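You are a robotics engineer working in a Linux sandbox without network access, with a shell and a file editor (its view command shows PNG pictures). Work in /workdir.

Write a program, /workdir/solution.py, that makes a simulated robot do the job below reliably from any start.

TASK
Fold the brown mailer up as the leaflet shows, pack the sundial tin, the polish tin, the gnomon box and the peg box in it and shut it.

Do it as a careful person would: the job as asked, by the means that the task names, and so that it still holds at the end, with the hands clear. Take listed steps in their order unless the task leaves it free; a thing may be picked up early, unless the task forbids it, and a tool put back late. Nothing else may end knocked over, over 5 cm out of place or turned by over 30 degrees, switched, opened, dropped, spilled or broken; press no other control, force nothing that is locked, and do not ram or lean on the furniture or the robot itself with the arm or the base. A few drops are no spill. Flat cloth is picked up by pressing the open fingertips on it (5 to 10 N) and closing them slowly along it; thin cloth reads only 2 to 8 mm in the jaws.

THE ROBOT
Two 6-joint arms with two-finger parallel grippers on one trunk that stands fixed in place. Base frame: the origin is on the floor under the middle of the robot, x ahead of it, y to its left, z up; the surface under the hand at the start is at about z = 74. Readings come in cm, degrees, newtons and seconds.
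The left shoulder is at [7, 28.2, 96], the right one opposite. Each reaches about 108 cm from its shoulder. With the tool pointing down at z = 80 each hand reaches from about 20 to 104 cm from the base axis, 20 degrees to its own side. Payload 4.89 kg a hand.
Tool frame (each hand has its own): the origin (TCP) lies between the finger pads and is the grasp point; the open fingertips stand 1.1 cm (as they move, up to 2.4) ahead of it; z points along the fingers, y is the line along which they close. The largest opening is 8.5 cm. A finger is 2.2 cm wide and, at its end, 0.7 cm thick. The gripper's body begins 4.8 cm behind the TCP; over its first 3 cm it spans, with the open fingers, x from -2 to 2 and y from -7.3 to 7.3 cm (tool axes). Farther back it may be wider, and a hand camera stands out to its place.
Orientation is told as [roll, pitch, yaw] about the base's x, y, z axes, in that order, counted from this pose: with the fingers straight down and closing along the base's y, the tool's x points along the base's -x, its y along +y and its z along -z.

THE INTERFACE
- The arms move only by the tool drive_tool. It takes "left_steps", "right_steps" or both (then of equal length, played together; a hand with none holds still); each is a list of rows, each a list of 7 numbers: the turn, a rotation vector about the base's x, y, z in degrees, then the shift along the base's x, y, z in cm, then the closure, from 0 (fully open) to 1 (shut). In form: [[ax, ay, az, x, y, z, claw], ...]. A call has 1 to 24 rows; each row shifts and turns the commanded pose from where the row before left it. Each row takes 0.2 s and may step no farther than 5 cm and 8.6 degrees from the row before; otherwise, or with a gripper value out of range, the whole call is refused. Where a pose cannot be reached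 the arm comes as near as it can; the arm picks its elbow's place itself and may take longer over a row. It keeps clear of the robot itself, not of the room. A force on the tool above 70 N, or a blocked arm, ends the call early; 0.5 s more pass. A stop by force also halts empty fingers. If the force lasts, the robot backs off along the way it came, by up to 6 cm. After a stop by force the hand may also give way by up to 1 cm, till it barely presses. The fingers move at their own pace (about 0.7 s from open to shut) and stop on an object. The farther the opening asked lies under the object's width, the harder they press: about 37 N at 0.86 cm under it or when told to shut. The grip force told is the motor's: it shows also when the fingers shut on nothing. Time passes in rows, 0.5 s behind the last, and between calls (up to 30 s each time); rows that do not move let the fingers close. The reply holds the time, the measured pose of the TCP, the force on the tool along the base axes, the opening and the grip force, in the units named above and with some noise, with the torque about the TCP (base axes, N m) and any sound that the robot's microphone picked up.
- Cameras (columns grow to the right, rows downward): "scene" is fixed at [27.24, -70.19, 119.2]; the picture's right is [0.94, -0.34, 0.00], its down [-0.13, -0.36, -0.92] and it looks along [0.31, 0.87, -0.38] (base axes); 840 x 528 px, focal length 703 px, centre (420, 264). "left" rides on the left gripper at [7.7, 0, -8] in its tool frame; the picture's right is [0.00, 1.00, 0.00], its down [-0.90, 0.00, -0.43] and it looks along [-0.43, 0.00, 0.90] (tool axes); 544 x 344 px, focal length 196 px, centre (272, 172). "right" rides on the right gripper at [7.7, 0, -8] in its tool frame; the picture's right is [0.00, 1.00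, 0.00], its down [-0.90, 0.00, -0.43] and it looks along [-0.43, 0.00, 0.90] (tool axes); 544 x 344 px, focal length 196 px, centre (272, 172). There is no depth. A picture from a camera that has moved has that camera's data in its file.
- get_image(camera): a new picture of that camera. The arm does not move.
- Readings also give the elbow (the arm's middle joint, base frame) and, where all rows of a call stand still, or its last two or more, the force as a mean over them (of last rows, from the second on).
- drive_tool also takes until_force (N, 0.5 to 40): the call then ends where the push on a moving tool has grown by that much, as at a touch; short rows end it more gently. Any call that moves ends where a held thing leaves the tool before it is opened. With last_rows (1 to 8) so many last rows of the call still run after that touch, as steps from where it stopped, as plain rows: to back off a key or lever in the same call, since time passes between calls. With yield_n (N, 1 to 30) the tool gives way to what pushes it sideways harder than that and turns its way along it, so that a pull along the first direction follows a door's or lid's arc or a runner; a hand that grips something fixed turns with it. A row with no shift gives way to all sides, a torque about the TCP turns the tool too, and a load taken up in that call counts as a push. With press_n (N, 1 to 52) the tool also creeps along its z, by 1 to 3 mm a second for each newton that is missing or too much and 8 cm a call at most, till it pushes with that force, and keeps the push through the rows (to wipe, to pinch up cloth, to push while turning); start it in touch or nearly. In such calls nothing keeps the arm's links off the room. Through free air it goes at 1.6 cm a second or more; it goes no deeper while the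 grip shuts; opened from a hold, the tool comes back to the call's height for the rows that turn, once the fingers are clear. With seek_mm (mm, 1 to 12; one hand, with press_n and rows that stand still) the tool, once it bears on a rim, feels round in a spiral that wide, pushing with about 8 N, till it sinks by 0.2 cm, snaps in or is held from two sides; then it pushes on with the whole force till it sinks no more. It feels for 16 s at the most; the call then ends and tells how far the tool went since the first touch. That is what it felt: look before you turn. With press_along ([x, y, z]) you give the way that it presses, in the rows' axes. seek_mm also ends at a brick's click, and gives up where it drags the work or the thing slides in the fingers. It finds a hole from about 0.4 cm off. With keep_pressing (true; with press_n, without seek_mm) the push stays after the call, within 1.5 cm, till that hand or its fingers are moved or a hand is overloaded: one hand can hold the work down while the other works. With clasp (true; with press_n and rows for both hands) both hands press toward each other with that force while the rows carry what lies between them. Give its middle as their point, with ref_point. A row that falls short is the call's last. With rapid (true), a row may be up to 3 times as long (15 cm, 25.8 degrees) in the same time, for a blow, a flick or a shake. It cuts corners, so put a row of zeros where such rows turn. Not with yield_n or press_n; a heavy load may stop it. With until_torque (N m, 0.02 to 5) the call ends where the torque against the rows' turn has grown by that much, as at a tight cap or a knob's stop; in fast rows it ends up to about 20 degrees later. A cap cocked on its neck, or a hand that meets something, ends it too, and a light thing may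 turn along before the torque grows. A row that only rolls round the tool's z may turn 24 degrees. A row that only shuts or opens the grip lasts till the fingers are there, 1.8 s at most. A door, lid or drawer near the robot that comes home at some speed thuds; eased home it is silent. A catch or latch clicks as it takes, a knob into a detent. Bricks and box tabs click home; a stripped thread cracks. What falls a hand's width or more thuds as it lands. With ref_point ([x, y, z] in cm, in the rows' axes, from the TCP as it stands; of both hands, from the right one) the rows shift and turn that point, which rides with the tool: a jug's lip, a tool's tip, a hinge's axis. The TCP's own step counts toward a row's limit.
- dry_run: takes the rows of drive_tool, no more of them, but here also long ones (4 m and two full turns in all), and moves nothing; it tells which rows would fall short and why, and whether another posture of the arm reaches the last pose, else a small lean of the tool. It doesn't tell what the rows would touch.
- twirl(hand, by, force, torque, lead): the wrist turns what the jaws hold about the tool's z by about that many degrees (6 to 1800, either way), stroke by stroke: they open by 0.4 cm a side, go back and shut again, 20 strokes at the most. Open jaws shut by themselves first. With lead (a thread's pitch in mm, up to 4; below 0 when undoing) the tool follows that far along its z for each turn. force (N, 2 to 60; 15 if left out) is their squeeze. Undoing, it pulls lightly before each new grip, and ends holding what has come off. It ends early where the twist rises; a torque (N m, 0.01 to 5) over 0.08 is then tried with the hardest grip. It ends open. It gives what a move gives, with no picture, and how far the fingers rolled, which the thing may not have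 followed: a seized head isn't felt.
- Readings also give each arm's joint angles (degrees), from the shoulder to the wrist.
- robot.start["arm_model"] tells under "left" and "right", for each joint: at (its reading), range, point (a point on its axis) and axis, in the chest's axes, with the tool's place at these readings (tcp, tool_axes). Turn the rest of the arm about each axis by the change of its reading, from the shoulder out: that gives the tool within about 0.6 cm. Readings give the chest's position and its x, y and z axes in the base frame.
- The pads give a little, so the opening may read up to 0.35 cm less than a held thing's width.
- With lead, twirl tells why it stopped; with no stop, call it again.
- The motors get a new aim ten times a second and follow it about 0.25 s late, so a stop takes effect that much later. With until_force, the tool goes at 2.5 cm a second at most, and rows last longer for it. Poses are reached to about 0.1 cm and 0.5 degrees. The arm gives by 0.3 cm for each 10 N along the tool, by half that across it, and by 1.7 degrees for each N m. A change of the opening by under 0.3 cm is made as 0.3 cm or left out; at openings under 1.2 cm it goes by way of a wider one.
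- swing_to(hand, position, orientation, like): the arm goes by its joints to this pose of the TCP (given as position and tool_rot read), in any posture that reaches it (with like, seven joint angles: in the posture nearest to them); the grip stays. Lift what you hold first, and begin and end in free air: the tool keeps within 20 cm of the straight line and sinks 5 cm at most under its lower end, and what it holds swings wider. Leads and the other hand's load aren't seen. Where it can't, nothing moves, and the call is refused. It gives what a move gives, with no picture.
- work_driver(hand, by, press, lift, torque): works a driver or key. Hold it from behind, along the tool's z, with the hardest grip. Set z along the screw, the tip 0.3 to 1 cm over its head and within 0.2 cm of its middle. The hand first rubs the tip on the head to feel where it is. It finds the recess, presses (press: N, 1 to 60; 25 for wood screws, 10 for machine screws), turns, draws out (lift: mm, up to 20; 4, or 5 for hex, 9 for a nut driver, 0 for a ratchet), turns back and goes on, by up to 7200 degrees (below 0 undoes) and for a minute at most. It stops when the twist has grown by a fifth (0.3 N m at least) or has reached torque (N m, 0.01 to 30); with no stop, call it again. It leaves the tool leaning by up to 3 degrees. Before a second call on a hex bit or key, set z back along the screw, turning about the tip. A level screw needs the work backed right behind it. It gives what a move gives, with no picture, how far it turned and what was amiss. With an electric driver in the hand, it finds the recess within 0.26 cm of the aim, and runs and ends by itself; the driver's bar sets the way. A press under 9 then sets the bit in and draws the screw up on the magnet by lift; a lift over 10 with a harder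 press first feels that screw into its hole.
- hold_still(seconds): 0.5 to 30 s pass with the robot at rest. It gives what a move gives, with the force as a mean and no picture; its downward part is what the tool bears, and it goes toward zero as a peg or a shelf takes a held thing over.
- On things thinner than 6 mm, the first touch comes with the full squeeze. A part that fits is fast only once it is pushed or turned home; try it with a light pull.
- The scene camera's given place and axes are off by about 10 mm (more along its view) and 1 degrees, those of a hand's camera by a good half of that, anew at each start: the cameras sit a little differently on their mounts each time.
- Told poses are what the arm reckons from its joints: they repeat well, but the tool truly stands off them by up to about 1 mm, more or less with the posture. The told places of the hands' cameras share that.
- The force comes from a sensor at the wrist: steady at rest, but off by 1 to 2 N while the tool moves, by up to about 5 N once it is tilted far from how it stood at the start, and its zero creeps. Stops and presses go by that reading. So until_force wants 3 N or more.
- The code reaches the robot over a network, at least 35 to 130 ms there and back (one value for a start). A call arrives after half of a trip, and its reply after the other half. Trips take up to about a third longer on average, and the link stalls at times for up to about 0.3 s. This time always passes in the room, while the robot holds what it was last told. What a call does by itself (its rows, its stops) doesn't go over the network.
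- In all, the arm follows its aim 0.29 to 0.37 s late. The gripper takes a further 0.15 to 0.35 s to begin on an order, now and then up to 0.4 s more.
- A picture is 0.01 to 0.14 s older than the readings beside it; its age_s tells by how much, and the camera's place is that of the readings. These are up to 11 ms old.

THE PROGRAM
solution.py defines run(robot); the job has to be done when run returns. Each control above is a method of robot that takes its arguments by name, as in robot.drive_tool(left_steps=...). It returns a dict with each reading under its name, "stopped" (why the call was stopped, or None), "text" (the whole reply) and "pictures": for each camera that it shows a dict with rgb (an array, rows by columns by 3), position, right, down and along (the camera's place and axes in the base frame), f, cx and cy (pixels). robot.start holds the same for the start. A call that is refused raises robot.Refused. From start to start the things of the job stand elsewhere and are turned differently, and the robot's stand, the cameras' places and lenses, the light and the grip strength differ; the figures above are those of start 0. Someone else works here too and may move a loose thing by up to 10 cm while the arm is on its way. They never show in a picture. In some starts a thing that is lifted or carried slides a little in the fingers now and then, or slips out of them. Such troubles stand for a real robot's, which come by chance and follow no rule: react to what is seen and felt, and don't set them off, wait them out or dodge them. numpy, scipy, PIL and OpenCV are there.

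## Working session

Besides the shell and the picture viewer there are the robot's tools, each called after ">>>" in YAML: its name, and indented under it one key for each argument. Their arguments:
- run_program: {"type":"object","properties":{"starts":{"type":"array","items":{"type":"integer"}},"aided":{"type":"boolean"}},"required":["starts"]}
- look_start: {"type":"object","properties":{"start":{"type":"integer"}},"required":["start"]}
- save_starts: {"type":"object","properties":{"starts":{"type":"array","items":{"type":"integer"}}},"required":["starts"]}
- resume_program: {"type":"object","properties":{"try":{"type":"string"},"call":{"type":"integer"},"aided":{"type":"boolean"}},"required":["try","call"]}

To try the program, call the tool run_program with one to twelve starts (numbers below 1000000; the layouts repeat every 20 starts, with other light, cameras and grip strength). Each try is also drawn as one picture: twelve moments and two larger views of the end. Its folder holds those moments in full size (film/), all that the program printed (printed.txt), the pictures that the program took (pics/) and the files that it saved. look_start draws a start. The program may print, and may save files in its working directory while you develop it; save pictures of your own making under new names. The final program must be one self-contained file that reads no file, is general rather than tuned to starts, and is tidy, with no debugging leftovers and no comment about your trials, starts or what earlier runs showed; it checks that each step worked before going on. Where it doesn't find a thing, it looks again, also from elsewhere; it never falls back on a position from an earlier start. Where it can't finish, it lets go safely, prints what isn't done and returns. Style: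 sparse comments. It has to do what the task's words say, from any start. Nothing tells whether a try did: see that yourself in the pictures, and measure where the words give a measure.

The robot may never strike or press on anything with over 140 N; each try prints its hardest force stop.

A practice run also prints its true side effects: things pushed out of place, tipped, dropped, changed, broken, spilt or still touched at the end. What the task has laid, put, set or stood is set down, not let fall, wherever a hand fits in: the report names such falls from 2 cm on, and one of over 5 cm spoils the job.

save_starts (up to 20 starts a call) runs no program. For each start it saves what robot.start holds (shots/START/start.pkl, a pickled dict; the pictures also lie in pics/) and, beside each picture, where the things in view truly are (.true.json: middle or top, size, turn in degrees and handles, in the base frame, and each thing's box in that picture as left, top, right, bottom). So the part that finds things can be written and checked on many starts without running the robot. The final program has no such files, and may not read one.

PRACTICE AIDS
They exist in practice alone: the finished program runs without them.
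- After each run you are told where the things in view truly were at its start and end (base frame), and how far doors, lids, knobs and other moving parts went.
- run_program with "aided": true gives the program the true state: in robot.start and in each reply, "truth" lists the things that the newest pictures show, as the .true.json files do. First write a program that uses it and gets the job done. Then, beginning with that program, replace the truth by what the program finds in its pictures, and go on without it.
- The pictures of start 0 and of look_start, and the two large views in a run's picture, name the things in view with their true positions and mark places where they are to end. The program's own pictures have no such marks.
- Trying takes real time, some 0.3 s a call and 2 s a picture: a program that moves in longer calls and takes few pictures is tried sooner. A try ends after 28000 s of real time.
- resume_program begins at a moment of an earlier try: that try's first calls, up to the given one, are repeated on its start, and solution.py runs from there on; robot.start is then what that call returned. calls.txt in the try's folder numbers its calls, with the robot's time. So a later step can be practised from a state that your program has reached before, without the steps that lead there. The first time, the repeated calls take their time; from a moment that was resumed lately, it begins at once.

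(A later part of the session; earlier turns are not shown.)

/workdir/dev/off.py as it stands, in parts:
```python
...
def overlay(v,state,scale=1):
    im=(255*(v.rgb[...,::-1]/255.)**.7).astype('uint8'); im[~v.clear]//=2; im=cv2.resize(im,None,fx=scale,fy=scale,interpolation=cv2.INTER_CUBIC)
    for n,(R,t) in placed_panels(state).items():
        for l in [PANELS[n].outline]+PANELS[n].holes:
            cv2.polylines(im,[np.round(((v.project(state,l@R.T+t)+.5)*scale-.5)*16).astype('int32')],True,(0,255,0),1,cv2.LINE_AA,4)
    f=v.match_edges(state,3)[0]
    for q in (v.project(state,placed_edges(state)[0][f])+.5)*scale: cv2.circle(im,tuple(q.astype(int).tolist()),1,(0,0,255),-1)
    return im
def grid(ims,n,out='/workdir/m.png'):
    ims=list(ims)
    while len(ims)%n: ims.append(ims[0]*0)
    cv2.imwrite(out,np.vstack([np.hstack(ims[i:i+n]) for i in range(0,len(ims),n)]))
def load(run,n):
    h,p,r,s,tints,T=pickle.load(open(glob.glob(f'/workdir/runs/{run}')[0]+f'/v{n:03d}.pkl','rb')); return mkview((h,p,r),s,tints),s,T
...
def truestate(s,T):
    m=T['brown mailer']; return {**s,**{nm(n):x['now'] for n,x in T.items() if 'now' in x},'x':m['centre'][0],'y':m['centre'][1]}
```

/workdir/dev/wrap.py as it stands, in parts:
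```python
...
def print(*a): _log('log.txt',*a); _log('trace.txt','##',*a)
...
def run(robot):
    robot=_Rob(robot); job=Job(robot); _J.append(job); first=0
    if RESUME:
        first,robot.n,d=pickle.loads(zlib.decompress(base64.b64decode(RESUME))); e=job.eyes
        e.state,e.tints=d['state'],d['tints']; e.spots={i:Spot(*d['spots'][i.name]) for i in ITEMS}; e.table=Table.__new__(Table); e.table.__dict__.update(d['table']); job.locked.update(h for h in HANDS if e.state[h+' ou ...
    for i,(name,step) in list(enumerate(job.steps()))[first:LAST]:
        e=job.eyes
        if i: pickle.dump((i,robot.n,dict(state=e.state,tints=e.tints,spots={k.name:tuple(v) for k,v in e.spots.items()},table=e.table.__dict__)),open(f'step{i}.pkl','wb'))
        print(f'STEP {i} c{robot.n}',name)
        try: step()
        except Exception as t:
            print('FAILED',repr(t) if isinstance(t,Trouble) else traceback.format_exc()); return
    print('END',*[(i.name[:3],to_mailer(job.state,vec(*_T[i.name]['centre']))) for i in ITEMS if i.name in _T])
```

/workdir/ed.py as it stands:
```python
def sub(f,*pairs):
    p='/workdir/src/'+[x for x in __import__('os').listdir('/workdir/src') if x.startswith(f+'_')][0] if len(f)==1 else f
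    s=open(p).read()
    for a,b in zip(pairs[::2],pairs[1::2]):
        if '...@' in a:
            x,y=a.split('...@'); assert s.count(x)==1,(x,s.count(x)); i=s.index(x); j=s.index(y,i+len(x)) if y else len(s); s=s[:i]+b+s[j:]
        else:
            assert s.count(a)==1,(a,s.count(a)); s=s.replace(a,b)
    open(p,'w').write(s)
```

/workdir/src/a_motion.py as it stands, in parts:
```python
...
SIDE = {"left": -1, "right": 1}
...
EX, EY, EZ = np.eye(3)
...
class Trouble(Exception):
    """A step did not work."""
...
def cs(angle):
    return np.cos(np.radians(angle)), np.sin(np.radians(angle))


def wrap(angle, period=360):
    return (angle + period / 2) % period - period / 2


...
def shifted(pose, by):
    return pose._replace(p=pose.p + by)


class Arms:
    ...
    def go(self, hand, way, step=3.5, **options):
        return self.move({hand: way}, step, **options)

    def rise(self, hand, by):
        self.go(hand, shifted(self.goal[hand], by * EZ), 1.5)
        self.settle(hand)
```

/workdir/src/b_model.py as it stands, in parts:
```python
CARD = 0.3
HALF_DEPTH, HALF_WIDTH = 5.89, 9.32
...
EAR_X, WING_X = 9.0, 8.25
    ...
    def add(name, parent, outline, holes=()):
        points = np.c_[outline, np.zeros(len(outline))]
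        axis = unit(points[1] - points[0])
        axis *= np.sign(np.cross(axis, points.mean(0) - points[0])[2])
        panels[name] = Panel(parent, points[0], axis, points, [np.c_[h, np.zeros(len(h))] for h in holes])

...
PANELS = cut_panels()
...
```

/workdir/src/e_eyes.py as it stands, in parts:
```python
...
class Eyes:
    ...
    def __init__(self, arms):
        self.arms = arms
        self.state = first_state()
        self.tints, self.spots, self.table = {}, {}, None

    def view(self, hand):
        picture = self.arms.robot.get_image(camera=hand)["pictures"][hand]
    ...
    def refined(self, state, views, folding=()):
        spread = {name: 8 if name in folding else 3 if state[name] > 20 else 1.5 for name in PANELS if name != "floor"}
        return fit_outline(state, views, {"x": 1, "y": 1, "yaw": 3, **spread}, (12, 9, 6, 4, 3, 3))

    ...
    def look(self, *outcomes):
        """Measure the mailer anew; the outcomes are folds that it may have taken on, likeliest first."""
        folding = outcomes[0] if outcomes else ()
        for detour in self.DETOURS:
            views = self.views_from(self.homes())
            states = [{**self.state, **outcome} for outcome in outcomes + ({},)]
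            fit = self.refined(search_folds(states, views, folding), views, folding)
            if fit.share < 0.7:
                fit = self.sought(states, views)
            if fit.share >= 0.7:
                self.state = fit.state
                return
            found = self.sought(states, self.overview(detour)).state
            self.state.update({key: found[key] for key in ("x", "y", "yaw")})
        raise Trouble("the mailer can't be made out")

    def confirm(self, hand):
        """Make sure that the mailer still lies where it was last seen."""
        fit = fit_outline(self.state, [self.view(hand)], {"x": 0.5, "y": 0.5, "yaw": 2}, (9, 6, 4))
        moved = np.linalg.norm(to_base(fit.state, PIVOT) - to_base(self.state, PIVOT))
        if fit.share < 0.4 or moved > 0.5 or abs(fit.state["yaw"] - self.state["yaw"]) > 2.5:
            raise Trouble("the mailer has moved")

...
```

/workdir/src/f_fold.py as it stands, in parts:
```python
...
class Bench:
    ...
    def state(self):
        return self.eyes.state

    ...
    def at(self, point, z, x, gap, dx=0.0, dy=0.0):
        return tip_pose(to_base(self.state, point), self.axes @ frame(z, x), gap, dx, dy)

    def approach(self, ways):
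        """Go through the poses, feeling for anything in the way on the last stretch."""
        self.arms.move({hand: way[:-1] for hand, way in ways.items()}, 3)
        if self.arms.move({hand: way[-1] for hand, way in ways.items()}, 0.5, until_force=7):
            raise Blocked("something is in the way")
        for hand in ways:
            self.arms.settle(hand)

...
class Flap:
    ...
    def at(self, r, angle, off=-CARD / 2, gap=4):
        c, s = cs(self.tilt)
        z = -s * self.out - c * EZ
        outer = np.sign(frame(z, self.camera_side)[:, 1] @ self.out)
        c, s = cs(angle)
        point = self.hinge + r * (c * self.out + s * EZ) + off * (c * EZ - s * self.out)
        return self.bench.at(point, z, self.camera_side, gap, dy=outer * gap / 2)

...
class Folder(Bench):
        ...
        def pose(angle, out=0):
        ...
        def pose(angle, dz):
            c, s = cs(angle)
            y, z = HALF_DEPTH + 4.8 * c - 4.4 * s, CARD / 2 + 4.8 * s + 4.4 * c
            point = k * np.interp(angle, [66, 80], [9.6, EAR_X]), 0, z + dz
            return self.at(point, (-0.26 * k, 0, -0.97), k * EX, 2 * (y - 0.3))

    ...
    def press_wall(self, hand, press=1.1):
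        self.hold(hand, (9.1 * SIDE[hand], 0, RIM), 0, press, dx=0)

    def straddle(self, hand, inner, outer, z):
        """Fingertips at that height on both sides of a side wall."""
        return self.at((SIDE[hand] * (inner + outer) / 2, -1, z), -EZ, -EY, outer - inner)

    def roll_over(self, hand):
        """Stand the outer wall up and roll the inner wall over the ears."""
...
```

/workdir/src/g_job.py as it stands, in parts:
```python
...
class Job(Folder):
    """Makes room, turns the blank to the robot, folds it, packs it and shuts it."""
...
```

```bash
cd /workdir && ./G 041_start4 log; ./G 041_start4 trace | awk '/STEP 9/,/STEP 10/' | head -70 | cut -c1-200
```

```text
== 041_start4
0 STEP 0 c0 find the things
15 look c15 [0.97, 0.96] (56.9,-15.3,-117.9) err(0.05,-0.06,0.1) 
15 z74.02 edge 43.2 right -50.8 depth 89.2
15 STEP 1 c15 turn the mailer to the robot
39 set gnomon box [69.2 29.6 74.02] [69.1, 29.5, 74.8]
64 set peg box [49.2 34.8 74.02] [49.5, 34.6, 74.8]
90 look c56 [0.7, 0.99] (53.7,-1.6,-117.8) err(-0.01,-0.09,0.2) 
108 look c66 [0.91, 0.98] (53.3,1.3,-117.8) err(0.02,-0.02,0.2) 
128 look c76 [0.61, 0.97] (52.5,0.2,-92.8) err(-0.05,-0.01,0.2) 
128 STEP 2 c76 raise the back wall
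225 look c110 [0.97, 0.93] (51.8,-0.0,-92.9) err(-0.06,-0.01,0.1) back68/69 tuck3/5
225 STEP 3 c110 make room at the front
245 look c120 [0.76, 0.97] (57.9,0.0,-90.2) err(0.02,0.02,-0.2) 
245 STEP 4 c120 raise the front wall
314 look c148 [0.76, 0.96] (58.3,0.6,-89.0) err(-0.00,0.03,0.0) front72/72 back60/60
314 STEP 5 c148 fold the right ears in
373 look c171 [0.94, 0.94] (58.3,1.0,-89.0) err(-0.02,-0.04,0.0) front68/68 rfe80/79 rbe84/82
373 STEP 6 c171 fold the left ears in
433 look c194 [0.87, 0.95] (58.3,0.7,-88.9) err(0.04,-0.05,0.1) lfe82/81 lbe85/83
433 STEP 7 c194 raise the right wall
501 look c223 [0.93, 0.94] (58.3,0.9,-88.9) err(0.03,-0.06,0.1) ro47/48 rs8/3 ri5/9
501 STEP 8 c223 raise the left wall
571 look c253 [0.93, 0.9] (58.3,0.7,-88.9) err(0.03,-0.07,0.1) lo45/49 ls9/1 li6/9 rs8/3 ri5/9
571 STEP 9 c253 lock the right wall
658 Folding the right outer: something is in the way.
665 look c293 [0.92] (58.4,0.5,-88.9) err(0.00,-0.08,0.1) front72 back69 lo43/47 ls9/1 li6/9 rbe86 rs57/56 ri58/57
736 c324 hold |r[9.06 0.05 6.07] F[-1 -6 30] g4.16 G7 heard: click, click
740 look c329 [0.86] (58.7,0.3,-88.5) err(-0.02,-0.06,-0.5) front90 back87 lfe82/86 lo41/45 ls8/1 li6/9 rfe85/90 rbe83 ro91/90 rs55/90 ri57/90
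835 Folding the right outer: the tabs did not click in.
840 look c379 [0.85, 0.87] (59.1,0.4,-90.7) err(0.04,-0.03,0.3) lid2/-2 lfe82/87 lo39 ls8/1 li5/9 rfe84/90 rs90/90 ri89/90
840 STEP 10 c379 lock the left wall
882 c398 roll_over |l[-9. -1.16 1.2] F[3 1 -1] g1.12 heard: click, click
907 look c413 [0.79, 0.87] (59.7,0.3,-90.3) err(0.01,-0.02,-0.3) front87 lid2/-2 lfe84/90 lo91/90 ls54/91 li57/88 rfe84/90
1007 Folding the left outer: the tabs did not click in.
1012 look c465 [0.81, 0.9] (60.0,0.1,-89.3) err(0.02,-0.01,-0.3) front94 lid3/-2 lfe87/90 lbe79 ls54/94 li57/85 rfe85/90 rbe83/90
1107 Folding the left outer: the tabs did not click in.
1112 look c516 [0.85, 0.88] (60.3,-0.0,-88.3) err(-0.06,-0.01,-0.3) lid3/-2 ls54/92 li57/88 rbe82/90
1211 Folding the left outer: the tabs did not click in.
1216 look c568 [0.85, 0.91] (60.7,-0.2,-87.5) err(-0.03,-0.06,-0.5) front97 lid4/-2 lbe82 ls90/93 li89/86 rfe88/90 rbe82/90
1216 STEP 11 c568 pack the sundial tin
1237 Packing the sundial tin: the sundial tin slipped out.
1277 set sundial tin [63.37 -2.54 74.32] [64.2, -2.6, 75.2]
1292 look c610 [0.92] (60.9,-0.4,-86.2) err(-0.00,0.02,-0.2) front97/90 lid4/-1 ls90/93 rbe82/90
1292 STEP 12 c610 pack the polish tin
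1323 set polish tin [58.9 -3.51 74.32] [58.7, -3.7, 75.2]
1338 look c635 [0.92] (60.8,-0.5,-85.9) err(-0.10,-0.00,0.1) front98/90 lid4/-1 ls90/93 rbe82/90
1338 STEP 13 c635 pack the gnomon box
1367 set gnomon box [61.26 2.84 74.32] [61.0, 2.4, 75.1]
1383 look c659 [0.9] (60.8,-0.2,-85.9) err(-0.07,-0.03,0.1) front98/90 lid5/-1 lbe81/90 li89/86
1383 STEP 14 c659 pack the peg box
1411 set peg box [60.01 -0.04 74.32] [59.9, 0.0, 75.1]
1417 look c677 [0.91] (60.8,-0.2,-85.8) err(-0.08,-0.01,0.2) front97/90 back85/89 lid5/-1 li89/86
1417 STEP 15 c677 fold the left wing
1449 look c692 [0.88, 0.86] (60.7,-0.2,-84.4) err(-0.01,-0.07,0.6) front91 lid4/-2 lfe86/90 lw80/87 rfe86/90 rbe82/90 rs93/91
1449 STEP 16 c692 fold the right wing
1483 look c707 [0.8, 0.88] (60.6,-0.2,-85.0) err(-0.12,-0.07,-0.0) lid3/-1 tuck0/3 lfe86/90 lbe82/90 lw81/87 li89/86 rfe86/90 rw80/86 rs94/91
1483 STEP 17 c707 fold the tuck flap
1517 look c723 [0.83, 0.89] (60.7,-0.2,-85.0) err(-0.03,-0.06,-0.0) back88 tuck49/49 lfe85/90 lw83/87 li89/86 rfe86/90 rw81/86 rs95/91 ri92
1517 STEP 18 c723 shut the lid
1576 look c743 [0.85, 0.93] (60.9,-0.2,-85.3) err(-0.14,-0.00,-0.3) lid85/90 tuck90/89 lfe85/90 lbe83/90 lw83/89 li89/86 rfe85/90 rw81/89 rs95/91
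1576 END (sun, ([4.77, 3.15, 1.18])) (pol, ([5.43, -2.22, 1.18])) (gno, ([-4.99, 0.35, 1.08])) (peg, ([-0.28, -0.94, 1.08]))
571 ## STEP 9 c253 lock the right wall
574 c254 approach |l[-9.61 -0.09 13.54] F[0 0 0] g7.39 lbe=83 
577 c255 approach |l[-9.62 -0.07 7.28] F[0 0 1] g7.39 
579 c256 draw_ears_together |l[-9.62 -0.02 6.24] F[0 -1 2] g7.39 
590 c257 draw_ears_together |l[-9.05 -0.04 5.21] F[0 0 5] g2.96 lfe=87 back=82 front=84 lbe=89 
592 c258 draw_ears_together |l[-9.07 -0.05 4.99] F[0 -1 6] g2.43 
594 c259 draw_ears_together |l[-9.01 -0.05 4.53] F[1 0 6] g2.53 back=88 front=90 
597 c260 approach |r[24.9 -1.01 15.29] F[-1 0 0] g5.52 lid=-1 
602 c261 approach |r[24.88 -1.02 4.33] F[0 1 0] g5.52 
607 c262 roll_over |r[13.4 -1.01 10.36] F[1 0 0] g5.47 ri=11 rs=5 ro=84 
610 c263 roll_over |r[8.45 -1.1 7.04] F[2 1 2] g5.63 rbe=90 ri=22 rs=45 ro=90 rfe=90 
612 c264 roll_over |r[8.19 -1.07 5.43] F[1 0 3] g5.63 rs=78 
613 c265 roll_over |r[7.76 -1.09 5.16] F[0 0 3] g4.61 ri=19 rs=87 
614 c266 roll_over |r[7.83 -1.06 4.4] F[0 0 2] g3.92 ri=21 rs=99 
616 c267 roll_over |r[8. -1.02 3.76] F[-2 1 4] g3.12 ri=35 
617 c268 roll_over |r[8.24 -1.05 3.33] F[-2 0 3] g2.69 ri=46 
620 c269 roll_over |r[7.85 -1.09 1.35] F[-2 1 2] g3.6 ri=51 
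621 c270 roll_over |r[8.3 -1.06 1.16] F[-1 -1 0] g2.64 G5 ri=62 lo=47 lbe=87 
623 c271 roll_over |r[8.64 -1.07 1.25] F[2 -1 3] g2.03 G4 ri=86 rs=82 
626 c272 roll_over |r[8.79 -1.07 1.18] F[0 0 0] g1.57 ri=109 rs=70 lfe=90 stopped in row 3 (right hand): the held thing left the tool; the comma
626 c273 roll_over |l[-8.97 0.04 4.52] F[0 -1 10] g2.56 |r[8.71 -1. 1.08] F[0 0 0] g1.57 
628 c274 roll_over |r[8.87 -1.03 1.08] F[-2 0 0] g1.09 
629 c275 lock_side |l[-9. 0.06 4.61] F[0 0 3] g2.43 
631 c276 lock_side |r[8.94 -0.99 1.11] F[-1 0 0] g2.0 ri=100 rs=72 
633 c277 lock_side |r[9.04 -0.99 1.12] F[2 0 0] g0.91 G9 ri=110 rs=70 
635 c278 lock_side |r[9.04 -0.99 1.12] F[0 1 0] g1.57 
637 c279 lock_side |r[9.06 -1. 1.12] F[1 0 2] g0.91 G18 
639 c280 lock_side |r[9. -1.02 1.11] F[-2 1 0] g1.63 ri=104 
640 c281 lock_side |r[8.71 -1. 1.07] F[-1 0 0] g3.55 ri=89 rs=72 ro=88 
642 c282 lock_side |r[8.76 -1.05 9.08] F[0 0 0] g3.55 ri=62 rs=55 rfe=88 
645 c283 approach |r[9.08 -0.03 9.98] F[0 0 0] g4.03 rbe=85 lfe=88 
647 c284 approach |r[9.07 -0.06 6.68] F[-1 0 1] g4.03 ro=52 
650 c285 hold |r[9.01 -0.06 6.13] F[-1 -5 25] g4.13 G8 rbe=90 ri=78 rs=43 
652 c286 lock_side |r[9.17 -0.1 8.89] F[-1 0 0] g4.03 ri=65 rs=48 stopped in row 3 (right hand): the held thing left the tool; the comma
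653 c287 lock_side |l[-9. -0. 4.72] F[-1 0 6] g2.43 |r[9.09 -0.04 9.02] F[0 0 0] g4.03 rbe=85 
656 c288 approach |r[8.83 -0.91 9.06] F[1 0 0] g4.03 
658 c289 approach |r[8.89 -0.93 5.62] F[0 1 1] g4.03 ri=56 rs=64 ro=46 stopped in row 9 (right hand): the force on the tool changed by as muc
658 ## Folding the right outer: something is in the way.
662 c290 back_off |l[-11.03 0.1 22.56] F[0 0 0] g2.37 |r[8.83 -0.96 22.82] F[0 0 -1] g4.03 rs=56 lbe=83 rfe=80 
665 c291 views_from |l[-15.92 -3.44 25.94] F[1 0 0] g8.48 |r[15.58 -4.07 26.09] F[-1 0 0] g8.5 lfe=81 
665 ## look c293 [0.92] (58.4,0.5,-88.9) err(0.00,-0.08,0.1) front72 back69 lo43/47 ls9/1 li6/9 rbe86 rs57/56 ri58/57
667 c294 approach |l[-9.36 0.06 13.04] F[0 0 0] g6.08 back=71 front=73 
671 c295 approach |l[-9.38 0.07 6.76] F[0 0 0] g6.08 
673 c296 draw_ears_together |l[-9.35 0.09 6.04] F[0 -1 4] g6.08 
682 c297 draw_ears_together |l[-8.94 0.12 4.95] F[0 0 6] g2.21 lfe=87 lid=-4 back=89 front=88 lbe=89 lw=-2 
684 c298 draw_ears_together |l[-8.95 0.15 4.73] F[0 -1 12] g2.21 lid=-7 back=91 front=90 
686 c299 approach |r[10.45 -1.09 11.1] F[0 0 1] g8.5 rfe=87 
690 c300 approach |r[10.39 -1.09 3.85] F[0 0 0] g8.5 rbe=88 
694 c301 roll_over |r[5.66 -1.16 5.47] F[0 0 -1] g8.5 ro=84 rfe=89 
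696 c302 roll_over |r[7.75 -1.1 5.42] F[0 0 0] g4.64 
698 c303 roll_over |r[8.25 -1.17 5.27] F[0 0 1] g5.57 ri=62 ro=74 
700 c304 roll_over |r[7.82 -1.11 5.04] F[1 0 1] g4.56 ro=83 
702 c305 roll_over |r[7.83 -1.14 4.25] F[-1 0 1] g3.81 ri=68 rs=60 ro=86 
703 c306 roll_over |r[7.94 -1.13 3.61] F[-1 0 1] g3.17 ri=74 rs=66 ro=88 
704 c307 roll_over |r[8.26 -1.12 3.19] F[-1 -1 1] g2.59 ri=82 rs=70 
707 c308 roll_over |r[7.78 -1.07 1.23] F[-1 0 0] g3.6 
708 c309 roll_over |r[8.23 -1.16 1.12] F[-2 0 0] g2.53 ri=91 rs=72 
710 c310 roll_over |r[8.47 -1.12 1.13] F[-1 1 -1] g2.03 ri=94 rs=74 
711 c311 roll_over |r[8.7 -1.14 1.12] F[-3 1 0] g1.44 G4 ri=103 rs=71 
713 c312 roll_over |r[8.96 -1.15 1.06] F[-1 0 0] g1.09 rbe=90 ri=109 rs=69 ro=90 stopped in row 3 (right hand): the held thing left the tool; the comma
714 c313 roll_over |l[-8.93 0.16 4.66] F[2 0 14] g2.32 |r[8.98 -1.04 1.07] F[-2 -1 0] g1.12 lo=45 
716 c314 lock_side |l[-9.03 0.06 4.69] F[1 -1 6] g2.21 
717 c315 lock_side |r[8.98 -1.03 1.09] F[0 0 0] g2.0 
719 c316 lock_side |r[9.03 -0.98 1.08] F[0 0 0] g0.91 G4 rs=71 
721 c317 lock_side |r[9.03 -0.99 1.09] F[0 0 0] g1.6 ri=103 rs=76 
723 c318 lock_side |r[9.03 -1. 1.09] F[-1 1 0] g0.91 G4 
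725 c319 lock_side |r[9.03 -1.01 1.1] F[0 0 0] g1.6 
726 c320 lock_side |r[8.74 -0.99 1.09] F[0 0 0] g3.52 
728 c321 lock_side |r[8.77 -1.04 9.07] F[0 0 0] g3.52 rs=78 
731 c322 approach |r[9.19 0.04 9.9] F[-1 0 0] g4.0 
```

```bash
cd /workdir && python3 - <<'E'
from ed import sub
sub('f','''        held, rolled = self.arms.goal[other]...@    def fold_wing''','''        if self.state[hand + " outer"] > 80:
            self.approach({hand: [straddle(6.8, 11, 9), straddle(6.8, 11, 1.1)]})
        else:
            self.roll_over(hand)
        held, wanted = self.arms.goal[other], 2 * len(self.locked) + 2
        for ease in (0, 0.3, 0.55, 0.8):
            if not self.locked:
                self.arms.go(other, shifted(held, ease * EZ), 0.1)
            go([straddle(7.9, 9.5, 1.6)] * 3, 0.3)
            go(straddle(8.8, 10.4, 0.7), 0.055)
            if self.arms.clicks >= wanted:
                break
        go([straddle(7, 10.5, 1.1)] * 4)
        self.arms.rise(hand, 8)
        if self.arms.clicks < wanted:
            raise Trouble("the tabs did not click in")
        self.press_wall(hand)
        self.locked.add(hand)

''','''        for inner in (7, 7.5, 8, 8.4):
            go([straddle(inner, 9.5, 1.1)] * 3)
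''','''        for inner in (7, 7.5):
            go([straddle(inner, 9.5, 1.3)] * 3)
''','pose(90, -0.8)','pose(90, -1.0)')
E
./B 11 041_start2 9;  ./B 11 041_start2 9
```

```text
resume at call 310
resume at call 310
```

```bash
cd /workdir && grep "STEP 9" runs/041*/log.txt; grep -n "c3[12][0-9] " runs/041_start2/trace.txt | cut -c1-150 | head -24; sed -n '308,312p' runs/041_start2/calls.txt
```

```text
runs/041_start12/log.txt:634 STEP 9 c272 lock the right wall
runs/041_start13/log.txt:666 STEP 9 c297 lock the right wall
runs/041_start17/log.txt:655 STEP 9 c281 lock the right wall
runs/041_start2/log.txt:710 STEP 9 c310 lock the right wall
runs/041_start4/log.txt:571 STEP 9 c253 lock the right wall
runs/041_start9/log.txt:630 STEP 9 c275 lock the right wall
287:710 ##   look c310 [0.88, 0.91] (48.3,1.0,-89.1) err(0.07,-0.03,-0.1) tuck-1/5 lo47/49 ls8/2 li6/9 rs7/2 ri4/9
288:710 ## STEP 9 c310 lock the right wall
289:712 c311 approach |l[-9.54 -0.06 13.38] F[ 0 -1  0] g7.6 lbe=84 
290:716 c312 approach |l[-9.57 -0.07  7.2 ] F[0 0 0] g7.6 
291:718 c313 draw_ears_together |l[-9.58 -0.05  6.23] F[ 0 -1  4] g7.6 
292:725 c314 draw_ears_together |l[-8.92 -0.    5.04] F[ 0 -1  7] g2.79 lbe=92 lfe=90 front=88 back=87 
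293:726 c315 draw_ears_together |l[-8.93  0.02  4.86] F[-1 -1  7] g2.2 lw=-2 back=89 lid=-4 
294:728 c316 draw_ears_together |l[-8.93  0.11  4.69] F[-1 -1 12] g2.2 front=91 back=91 lid=-6 
295:731 c317 approach |r[24.9  -1.03 15.39] F[0 0 0] g5.53 
296:736 c318 approach |r[24.91 -1.03  4.41] F[0 0 1] g5.53 
297:741 c319 roll_over |r[13.49 -1.07 10.4 ] F[1 1 0] g5.53 ro=84 rs=5 ri=11 
298:744 c320 roll_over |r[ 8.49 -1.1   7.09] F[2 0 2] g5.68 rfe=90 ro=90 rs=44 ri=22 rbe=90 
299:746 c321 roll_over |r[ 8.22 -1.1   5.59] F[-1  0  5] g5.76 rs=67 ri=29 
300:747 c322 roll_over |r[ 7.85 -1.07  5.27] F[1 1 3] g4.76 ro=88 rs=77 ri=27 
301:749 c323 roll_over |r[ 7.86 -1.08  4.59] F[-1 -1  5] g4.2 ri=44 
302:750 c324 roll_over |r[ 8.02 -1.06  3.79] F[0 1 3] g3.12 ri=62 
303:752 c325 roll_over |r[ 8.32 -1.08  3.44] F[1 0 4] g2.52 ri=73 
304:755 c326 roll_over |r[ 7.86 -1.11  1.35] F[-1  0  2] g3.6 
305:756 c327 roll_over |r[ 8.34 -1.12  1.23] F[-2  0  1] g2.56 ri=87 
306:758 c328 roll_over |r[ 8.59 -1.1   1.17] F[-2  0  0] g2.08 ri=92 
307:759 c329 roll_over |r[ 8.75 -1.04  1.18] F[-5  1  0] g1.6 G4 rs=73 ri=99 
308 710.2 s drive_tool
309 710.2 s get_image
310 710.4 s get_image
311 712.5 s drive_tool
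312 715.8 s drive_tool
```

```bash
cd /workdir && python3 - <<'E'
from ed import sub
sub('e','''self.tints, self.spots, self.table = {}, {}, None
''','''self.tints, self.spots, self.table = {}, {}, None
        self.fixed = {"floor"}
''','''for name in PANELS if name != "floor"}''','''for name in PANELS if name not in self.fixed}''',
'''        folding = outcomes[0] if outcomes else ()
''','''        outcomes = tuple({name: outcome[name] for name in outcome if name not in self.fixed} for outcome in outcomes)
        folding = outcomes[0] if outcomes else ()
''','''    def confirm(self''','''    def fix(self, folds):
        """Note folds that are now held in place by the card itself."""
        self.state.update(folds)
        self.fixed.update(folds)

    def confirm(self''')
sub('f','''        self.press_wall(hand)
        self.locked.add(hand)
''','''        self.locked.add(hand)
        self.eyes.fix({"front": 89.5, "back": 89})
        self.eyes.fix({f"{hand} {part}": 90 for part in ("outer", "strip", "inner", "front ear", "back ear")})
        self.press_wall(hand)
''')
sub('dev/wrap.py',"job.arms.clicks=2*len(job.locked)","""job.arms.clicks=2*len(job.locked)
        for h in job.locked: e.fix({'front':89.5,'back':89,**{f"{h} {p}":90 for p in ("outer","strip","inner","front ear","back ear")}})""")
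E
./B 11 041_start2 9
cat > dev/q.py <<'E'
exec(open('/workdir/dev/off.py').read())
ims=[]
for n in (676,677,706,707):
    v,s,T=load('041_start4',n); t=truestate(s,T); ims.append(overlay(v,t,3)[150:850,400:1300])
    print({k:round(x) for k,x in t.items() if k in PANELS})
grid(ims,2)
E
python3 dev/q.py
```

```text
resume at call 310
{'floor': 0, 'front': 90, 'back': 89, 'lid': -1, 'tuck': 3, 'left front ear': 90, 'left back ear': 90, 'left wing': -1, 'left outer': 90, 'left strip': 93, 'left inner': 86, 'right front ear': 90, 'right back ear': 90, 'right wing': 0, 'right outer': 90, 'right strip': 91, 'right inner': 88}
{'floor': 0, 'front': 90, 'back': 89, 'lid': -1, 'tuck': 3, 'left front ear': 90, 'left back ear': 90, 'left wing': -1, 'left outer': 90, 'left strip': 93, 'left inner': 86, 'right front ear': 90, 'right back ear': 90, 'right wing': 0, 'right outer': 90, 'right strip': 91, 'right inner': 88}
{'floor': 0, 'front': 90, 'back': 89, 'lid': -1, 'tuck': 3, 'left front ear': 90, 'left back ear': 90, 'left wing': 87, 'left outer': 90, 'left strip': 93, 'left inner': 86, 'right front ear': 90, 'right back ear': 90, 'right wing': 86, 'right outer': 90, 'right strip': 91, 'right inner': 88}
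{'floor': 0, 'front': 90, 'back': 89, 'lid': -1, 'tuck': 3, 'left front ear': 90, 'left back ear': 90, 'left wing': 87, 'left outer': 90, 'left strip': 93, 'left inner': 86, 'right front ear': 90, 'right back ear': 90, 'right wing': 86, 'right outer': 90, 'right strip': 91, 'right inner': 88}
```

View /workdir/m.png

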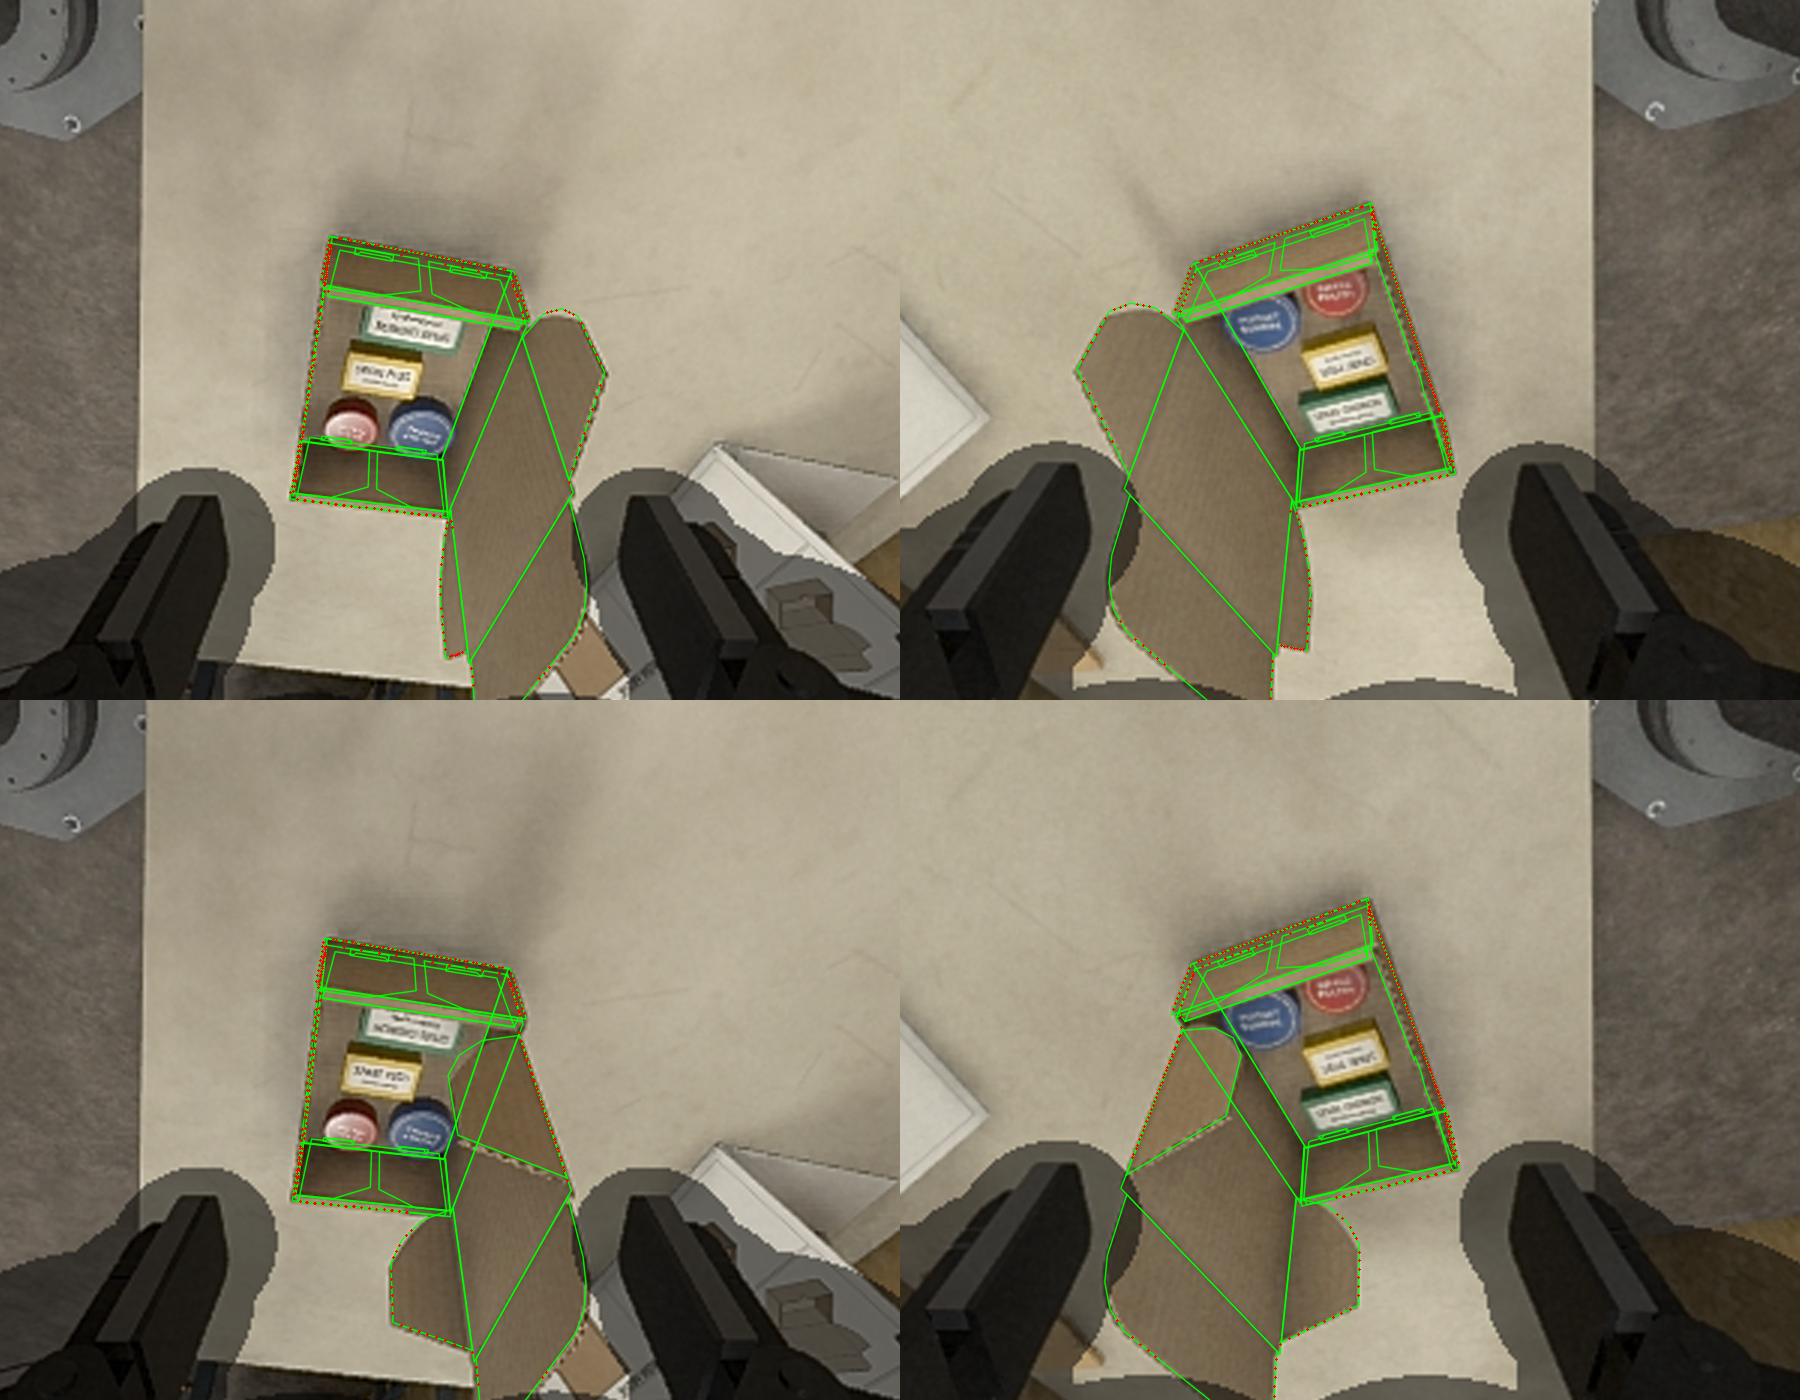

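>>> resume_program:
  try: "041_start2"
  call: 310
  aided: true

```text
start 2: the program ran to its end; ended at 1037 s after 125 calls; force stops 0; side effects: none; picture: runs/042_start2/film.png
truly, at the start (base frame, cm): brown mailer middle [49.6, -10.6, 74.1], turned 138.0 degrees; sundial tin middle [47.3, -37.7, 74.9], turned -23.0 degrees; brown mailer inside top [49.4, -10.9, 74.3], turned 138.0 degrees; polish tin middle [68.7, -30.2, 74.9], turned 42.0 degrees; gnomon box middle [67.2, 25.1, 74.8], turned 120.0 degrees; peg box middle [43.2, 19.0, 74.8], turned 115.0 degrees; brown mailer left inner wall middle [63.6, -23.0, 74.1], turned to 0.0 degrees (shut 90.0, open 0.0); brown mailer left back ear middle [52.5, -24.8, 74.1], turned to 0.0 degrees (shut 90.0, open 0.0); brown mailer left wall top middle [61.2, -20.9, 74.1], turned to 0.0 degrees (shut 90.0, open 0.0); brown mailer left lid wing middle [45.7, -30.6, 74.1], turned to 0.0 degrees (shut 90.0, open 0.0); brown mailer left outer wall middle [58.8, -18.8, 74.1], turned to -0.0 degrees (shut 90.0, open 0.0); brown mailer right front ear middle [46.7, 3.6, 74.1], turned to -0.0 degrees (shut 90.0, open 0.0); brown mailer left front ear middle [64.1, -11.8, 74.1], turned to -0.0 degrees (shut 90.0, open 0.0); brown mailer front wall middle [55.5, -4.1, 74.1], turned to 0.0 degrees (shut 90.0, open 0.0); brown mailer back wall middle [43.8, -17.2, 74.1], turned to -0.0 degrees (shut 90.0, open 0.0); brown mailer lid middle [38.0, -23.6, 74.1], turned to -0.0 degrees (shut 90.0, open 0.0)
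truly, at the end (base frame, cm): brown mailer middle [48.6, -1.3, 74.1], turned -88.0 degrees; sundial tin middle [49.4, -40.4, 74.9], turned -24.0 degrees; brown mailer inside top [49.0, -1.2, 74.3], turned -88.0 degrees; polish tin middle [68.7, -30.2, 74.9], turned 42.0 degrees; gnomon box middle [67.2, 29.6, 74.8], turned -180.0 degrees; peg box middle [38.6, 29.0, 74.8], turned -180.0 degrees; brown mailer left lid wing middle [54.9, 9.3, 85.8], turned to -1.5 degrees (shut 90.0, open 0.0); brown mailer right lid wing middle [55.5, -11.4, 85.8], turned to -1.4 degrees (shut 90.0, open 0.0); brown mailer tuck flap middle [55.5, -1.0, 93.9], turned to 4.4 degrees (shut 90.0, open 0.0); brown mailer right wall top middle [48.9, -10.3, 80.1], turned to 69.6 degrees (shut 90.0, open 0.0); brown mailer left inner wall middle [48.1, 16.7, 77.6], turned to 8.8 degrees (shut 90.0, open 0.0); brown mailer lid middle [55.1, -1.0, 85.7], turned to -1.5 degrees (shut 90.0, open 0.0); brown mailer right front ear middle [45.3, -10.4, 77.2], turned to 89.5 degrees (shut 90.0, open 0.0); brown mailer left front ear middle [44.6, 8.2, 77.2], turned to 76.9 degrees (shut 90.0, open 0.0); brown mailer right inner wall middle [48.9, -9.9, 77.3], turned to 109.3 degrees (shut 90.0, open 0.0); brown mailer left wall top middle [48.2, 13.9, 76.1], turned to 2.3 degrees (shut 90.0, open 0.0)
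truly, parts that move: brown mailer left inner wall turns from 90 (shut) to 0 (open) degrees: 0 at the start, 0 to 24.9 on the way, 8.8 at the end; brown mailer left back ear turns from 90 (shut) to 0 (open) degrees: 0 at the start, 0 to 144.1 on the way, 81 at the end; brown mailer left wall top turns from 90 (shut) to 0 (open) degrees: 0 at the start, 0 to 15.1 on the way, 2.3 at the end; brown mailer left lid wing turns from 90 (shut) to 0 (open) degrees: 0 at the start, -4.4 to 0.2 on the way, -1.5 at the end; brown mailer left outer wall turns from 90 (shut) to 0 (open) degrees: -0 at the start, -0 to 87.8 on the way, 18.5 at the end; brown mailer right front ear turns from 90 (shut) to 0 (open) degrees: -0 at the start, -0 to 137.4 on the way, 89.5 at the end; brown mailer left front ear turns from 90 (shut) to 0 (open) degrees: -0 at the start, -0 to 139.4 on the way, 76.9 at the end; brown mailer front wall turns from 90 (shut) to 0 (open) degrees: 0 at the start, 0 to 119.8 on the way, 90.4 at the end
```

```bash
cd /workdir && ./G '' log;  ./G '' trace | cut -c1-190 | sed -n '18,90p' | grep -v "approach\|back_off"
```

```text
== 042_start2
710 STEP 9 c310 lock the right wall
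806 Folding the right outer: the tabs did not click in.
812 look c348 [0.92] (48.4,0.1,-88.9) err(0.13,-0.13,0.1) front70 back69 tuck-1/5 lfe82/81 lbe84 lo44 ls7/2 li5/9 rfe82/80 rbe86 ro50/51 rs42/45 ri58/63
898 Folding the right outer: the tabs did not click in.
904 look c385 [0.94] (48.5,-0.4,-88.6) err(0.01,-0.12,-0.6) front82 back83 lid2/-1 tuck-0/5 ls7/2 li5/9 rfe83/90 rbe83 ro90/90 rs99/70 ri86/109
967 Folding the right outer: the tabs did not click in.
972 look c410 [0.92] (48.6,-1.0,-88.3) err(0.06,-0.07,-0.3) lid2/-1 tuck1/4 lo31 ls5/2 li3/9 rfe83/90 rs99/70 ri86/109
1031 Folding the right outer: the tabs did not click in.
1037 look c435 [0.92] (48.6,-1.3,-88.1) err(0.04,-0.01,-0.1) lid2/-2 tuck1/4 lfe83/77 lw-3/-2 lo21 li2/9 rfe82/90 rs54/70 ri57/109
1037 FAILED Trouble(the fold did not hold)
759 c326 roll_over |r[8.22 -0.97 3.23] F[0 0 3] g2.56 ri=72 rs=78 ro=90 
762 c327 roll_over |r[7.78 -1.04 1.22] F[-1 0 2] g3.64 ri=74 
764 c328 roll_over |r[8.2 -1.02 1.21] F[0 0 0] g2.52 ri=84 
766 c329 roll_over |r[8.46 -0.99 1.26] F[-2 0 0] g2.0 ri=90 
767 c330 lock_side |l[-8.96 0.14 4.38] F[0 -2 14] g2.56 
769 c331 lock_side |r[8.69 -1.04 1.48] F[-1 0 0] g1.6 ri=104 rs=69 lfe=92 lbe=96 stopped in row 4 (right hand): the held thing left the tool; the comma
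770 c332 lock_side |l[-8.98 0.14 4.34] F[0 -2 14] g2.56 |r[8.71 -1. 1.6] F[-2 0 -1] g1.64 
775 c333 lock_side |r[9.43 -0.97 0.87] F[-7 2 4] g1.72 G4 ri=109 lfe=89 lbe=94 
777 c334 lock_side |l[-9. 0.07 4.34] F[1 -1 5] g2.48 lbe=92 
779 c335 lock_side |r[8.82 -1.04 1.53] F[3 0 -1] g1.68 G2 ri=103 
784 c336 lock_side |r[9.55 -0.99 0.75] F[-5 1 4] g1.68 G3 ri=108 lfe=87 lo=47 
786 c337 lock_side |l[-8.98 0.04 4.49] F[-1 -1 4] g2.44 lbe=90 
788 c338 lock_side |r[8.88 -0.98 1.49] F[3 0 -1] g1.68 G2 ri=103 lfe=91 lbe=94 
794 c339 lock_side |r[9.66 -1. 0.68] F[-3 0 2] g1.64 ri=108 lfe=87 lbe=90 
795 c340 lock_side |l[-9. -0.01 4.73] F[-1 0 4] g2.27 
797 c341 lock_side |r[8.93 -1. 1.4] F[3 -1 -1] g1.68 ri=103 lfe=92 lbe=94 
803 c342 lock_side |r[9.77 -1.02 0.55] F[-2 1 2] g1.64 ri=108 lfe=86 lbe=89 
804 c343 lock_side |r[8.97 -1.03 0.9] F[0 0 0] g3.56 ri=92 rs=66 ro=88 
806 c344 lock_side |r[8.98 -1.01 8.89] F[0 0 0] g3.52 ri=63 rs=45 lw=-2 rfe=86 
806 ## Folding the right outer: the tabs did not click in.
812 c346 views_from |l[-16.05 -3.54 25.92] F[0 0 0] g8.5 |r[15.69 -4.02 26.09] F[-1 0 0] g8.5 ro=51 
812 ## look c348 [0.92] (48.4,0.1,-88.9) err(0.13,-0.13,0.1) front70 back69 tuck-1/5 lfe82/81 lbe84 lo44 ls7/2 li5/9 rfe82/80 rbe86 ro50/51 rs42/45 ri58/63
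820 c351 draw_ears_together |l[-9.47 -0.01 6.04] F[0 -1 5] g6.36 
826 c352 draw_ears_together |l[-9.04 0.08 4.94] F[0 0 8] g2.27 lfe=87 lbe=90 lid=-3 back=88 front=87 
828 c353 draw_ears_together |l[-8.99 0.11 4.56] F[0 -1 13] g2.48 lw=-4 lid=-9 back=92 front=91 
839 c356 roll_over |r[5.71 -1.08 5.45] F[1 1 -1] g8.5 ro=83 lbe=92 
841 c357 roll_over |r[7.81 -1.1 5.46] F[0 0 0] g4.49 ri=72 rs=43 lfe=89 stopped in row 8 (right hand): the held thing left the tool; the comma
842 c358 roll_over |l[-8.97 0.07 4.41] F[0 -1 15] g2.52 |r[7.72 -1.05 5.41] F[2 -1 0] g4.52 
844 c359 roll_over |r[8.1 -0.98 5.24] F[-1 0 1] g5.53 ri=70 
846 c360 roll_over |r[7.77 -1.04 5.03] F[2 -1 1] g4.6 ri=72 rs=46 
848 c361 roll_over |r[7.84 -1.04 4.28] F[2 0 3] g3.83 ri=81 rs=48 ro=86 
850 c362 roll_over |r[7.94 -1.01 3.6] F[0 0 0] g3.24 ri=87 rs=54 ro=88 stopped in row 4 (right hand): the held thing left the tool; the comma
850 c363 roll_over |l[-8.97 0.02 4.36] F[0 -2 14] g2.52 |r[7.94 -1.02 3.59] F[1 0 2] g3.24 lbe=94 
852 c364 roll_over |r[8.2 -1.02 3.13] F[-1 0 1] g2.6 ri=93 rs=59 rfe=90 ro=90 rbe=90 
856 c365 roll_over |r[7.76 -0.99 1.2] F[-1 0 1] g3.64 ro=88 
857 c366 roll_over |r[8.22 -1.01 1.28] F[-1 0 0] g2.52 ri=102 
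858 c367 roll_over |r[8.47 -1.02 1.25] F[-1 1 0] g1.89 ri=108 rs=61 
859 c368 lock_side |l[-8.98 0.01 4.34] F[-1 -2 14] g2.52 
861 c369 lock_side |r[8.6 -1.03 1.54] F[0 0 -1] g1.52 ri=112 ro=90 
866 c370 lock_side |r[9.47 -0.96 0.73] F[-5 0 3] g1.56 G2 ri=115 rs=65 lbe=92 
868 c371 lock_side |l[-9.03 0.04 4.3] F[0 -1 6] g2.56 ri=113 rs=67 lfe=87 lbe=90 
870 c372 lock_side |r[8.87 -1.05 1.49] F[3 0 -1] g1.6 G2 ri=107 rs=65 
876 c373 lock_side |r[9.6 -0.96 0.67] F[-3 0 2] g1.52 ri=110 rs=70 
877 c374 lock_side |l[-9.02 0.01 4.46] F[0 0 4] g2.52 
880 c375 lock_side |r[8.89 -1.02 1.47] F[3 0 0] g1.56 ri=106 rs=67 lfe=89 lbe=92 
885 c376 lock_side |r[9.71 -1. 0.57] F[-2 0 2] g1.52 ri=110 rs=70 lfe=86 lbe=90 
886 c377 lock_side |l[-9.05 0.04 4.68] F[-1 0 3] g2.44 
889 c378 lock_side |r[8.91 -1.05 1.36] F[3 0 0] g1.52 lfe=89 lbe=93 
894 c379 lock_side |r[9.74 -0.99 0.49] F[-2 -1 1] g1.48 lfe=87 lbe=90 
896 c380 lock_side |r[8.96 -1.05 0.81] F[1 0 0] g3.48 
898 c381 lock_side |r[8.95 -0.97 8.81] F[0 0 0] g3.48 lw=-2 
898 ## Folding the right outer: the tabs did not click in.
904 c383 views_from |l[-16.04 -3.41 25.84] F[0 1 0] g8.5 |r[15.68 -4.08 26.08] F[-1 0 0] g8.5 lfe=81 
904 ## look c385 [0.94] (48.5,-0.4,-88.6) err(0.01,-0.12,-0.6) front82 back83 lid2/-1 tuck-0/5 ls7/2 li5/9 rfe83/90 rbe83 ro90/90 rs99/70 ri86/109
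912 c388 draw_ears_together |l[-9.01 0.05 5.44] F[-1 -1 7] g3.72 
919 c389 draw_ears_together |l[-9.01 0.1 5.04] F[0 -1 9] g2.24 lo=39 lid=-3 back=88 front=87 
921 c390 draw_ears_together |l[-8.97 0.15 4.75] F[-1 -1 20] g2.48 lo=24 lid=-7 back=91 front=90 
929 c393 lock_side |l[-8.96 0.09 4.63] F[-1 -1 17] g2.52 |r[8.95 -1. 1.06] F[0 0 1] g4.2 
930 c394 lock_side |r[8.79 -0.93 1.6] F[0 0 0] g1.6 lfe=83 lbe=86 
936 c395 lock_side |r[9.5 -0.92 0.79] F[-8 2 5] g1.72 G4 
937 c396 lock_side |l[-8.97 0.06 4.53] F[0 -1 7] g2.41 lo=22 lbe=84 
940 c397 lock_side |r[8.89 -0.98 1.49] F[3 -1 0] g1.6 lo=24 
945 c398 lock_side |r[9.64 -0.96 0.6] F[-4 0 3] g1.64 G2 
```

```bash
cd /workdir && python3 - <<'E'
from ed import sub
sub('f','''    def draw_ears_together(self, hand):...@        start = np.clip''','''    def on_ears(self, hand, angle, dz):
        """Fingertips on the top edges of two ears whose walls stand at that angle."""
        k = SIDE[hand]
        c, s = cs(angle)
        y, z = HALF_DEPTH + 4.8 * c - 4.4 * s, CARD / 2 + 4.8 * s + 4.4 * c
        point = k * np.interp(angle, [66, 80], [9.6, EAR_X]), 0, z + dz
        return self.at(point, (-0.26 * k, 0, -0.97), k * EX, 2 * (y - 0.3))

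    def draw_ears_together(self, hand):
        """Press on two ears and close the fingers, which brings the front and back walls upright."""
        pose = partial(self.on_ears, hand)
''','pose(90, -1.0)','pose(90, -0.8)')
E
cat > dev/extra.py <<'E'
def exp(self):
    st=partial(self.straddle,'right'); go=partial(self.arms.go,'right'); ears=partial(self.on_ears,'left')
    self.arms.go('left',ears(90,-0.8),0.15)
    go([st(7.9,9.5,1.3)]*3)
    go(st(7.9,9.5,3.0),0.3)
    go([st(8.7,9.3,3.0)]*6)
    for way in ([ears(90,-0.8)],[ears(90,0.2),ears(86,0)]+[ears(86,-0.3)]*3+[ears(90,-0.3)]*4,[ears(90,-0.45)],[ears(90,-0.6)]):
        self.arms.go('left',way,0.15)
        go(st(8.7,9.3,2.3),0.2)
        go(st(8.7,9.3,1.6),0.2)
        go(st(8.7,9.3,2.9),0.3)
        if self.arms.clicks>=2: break
    go([st(7,10.5,2.9)]*4)
    self.arms.rise('right',6)
Job.steps=lambda self:[('exp',lambda:exp(self))]*10
E
./B 99 041_start2 9
```

```text
resume at call 310
```

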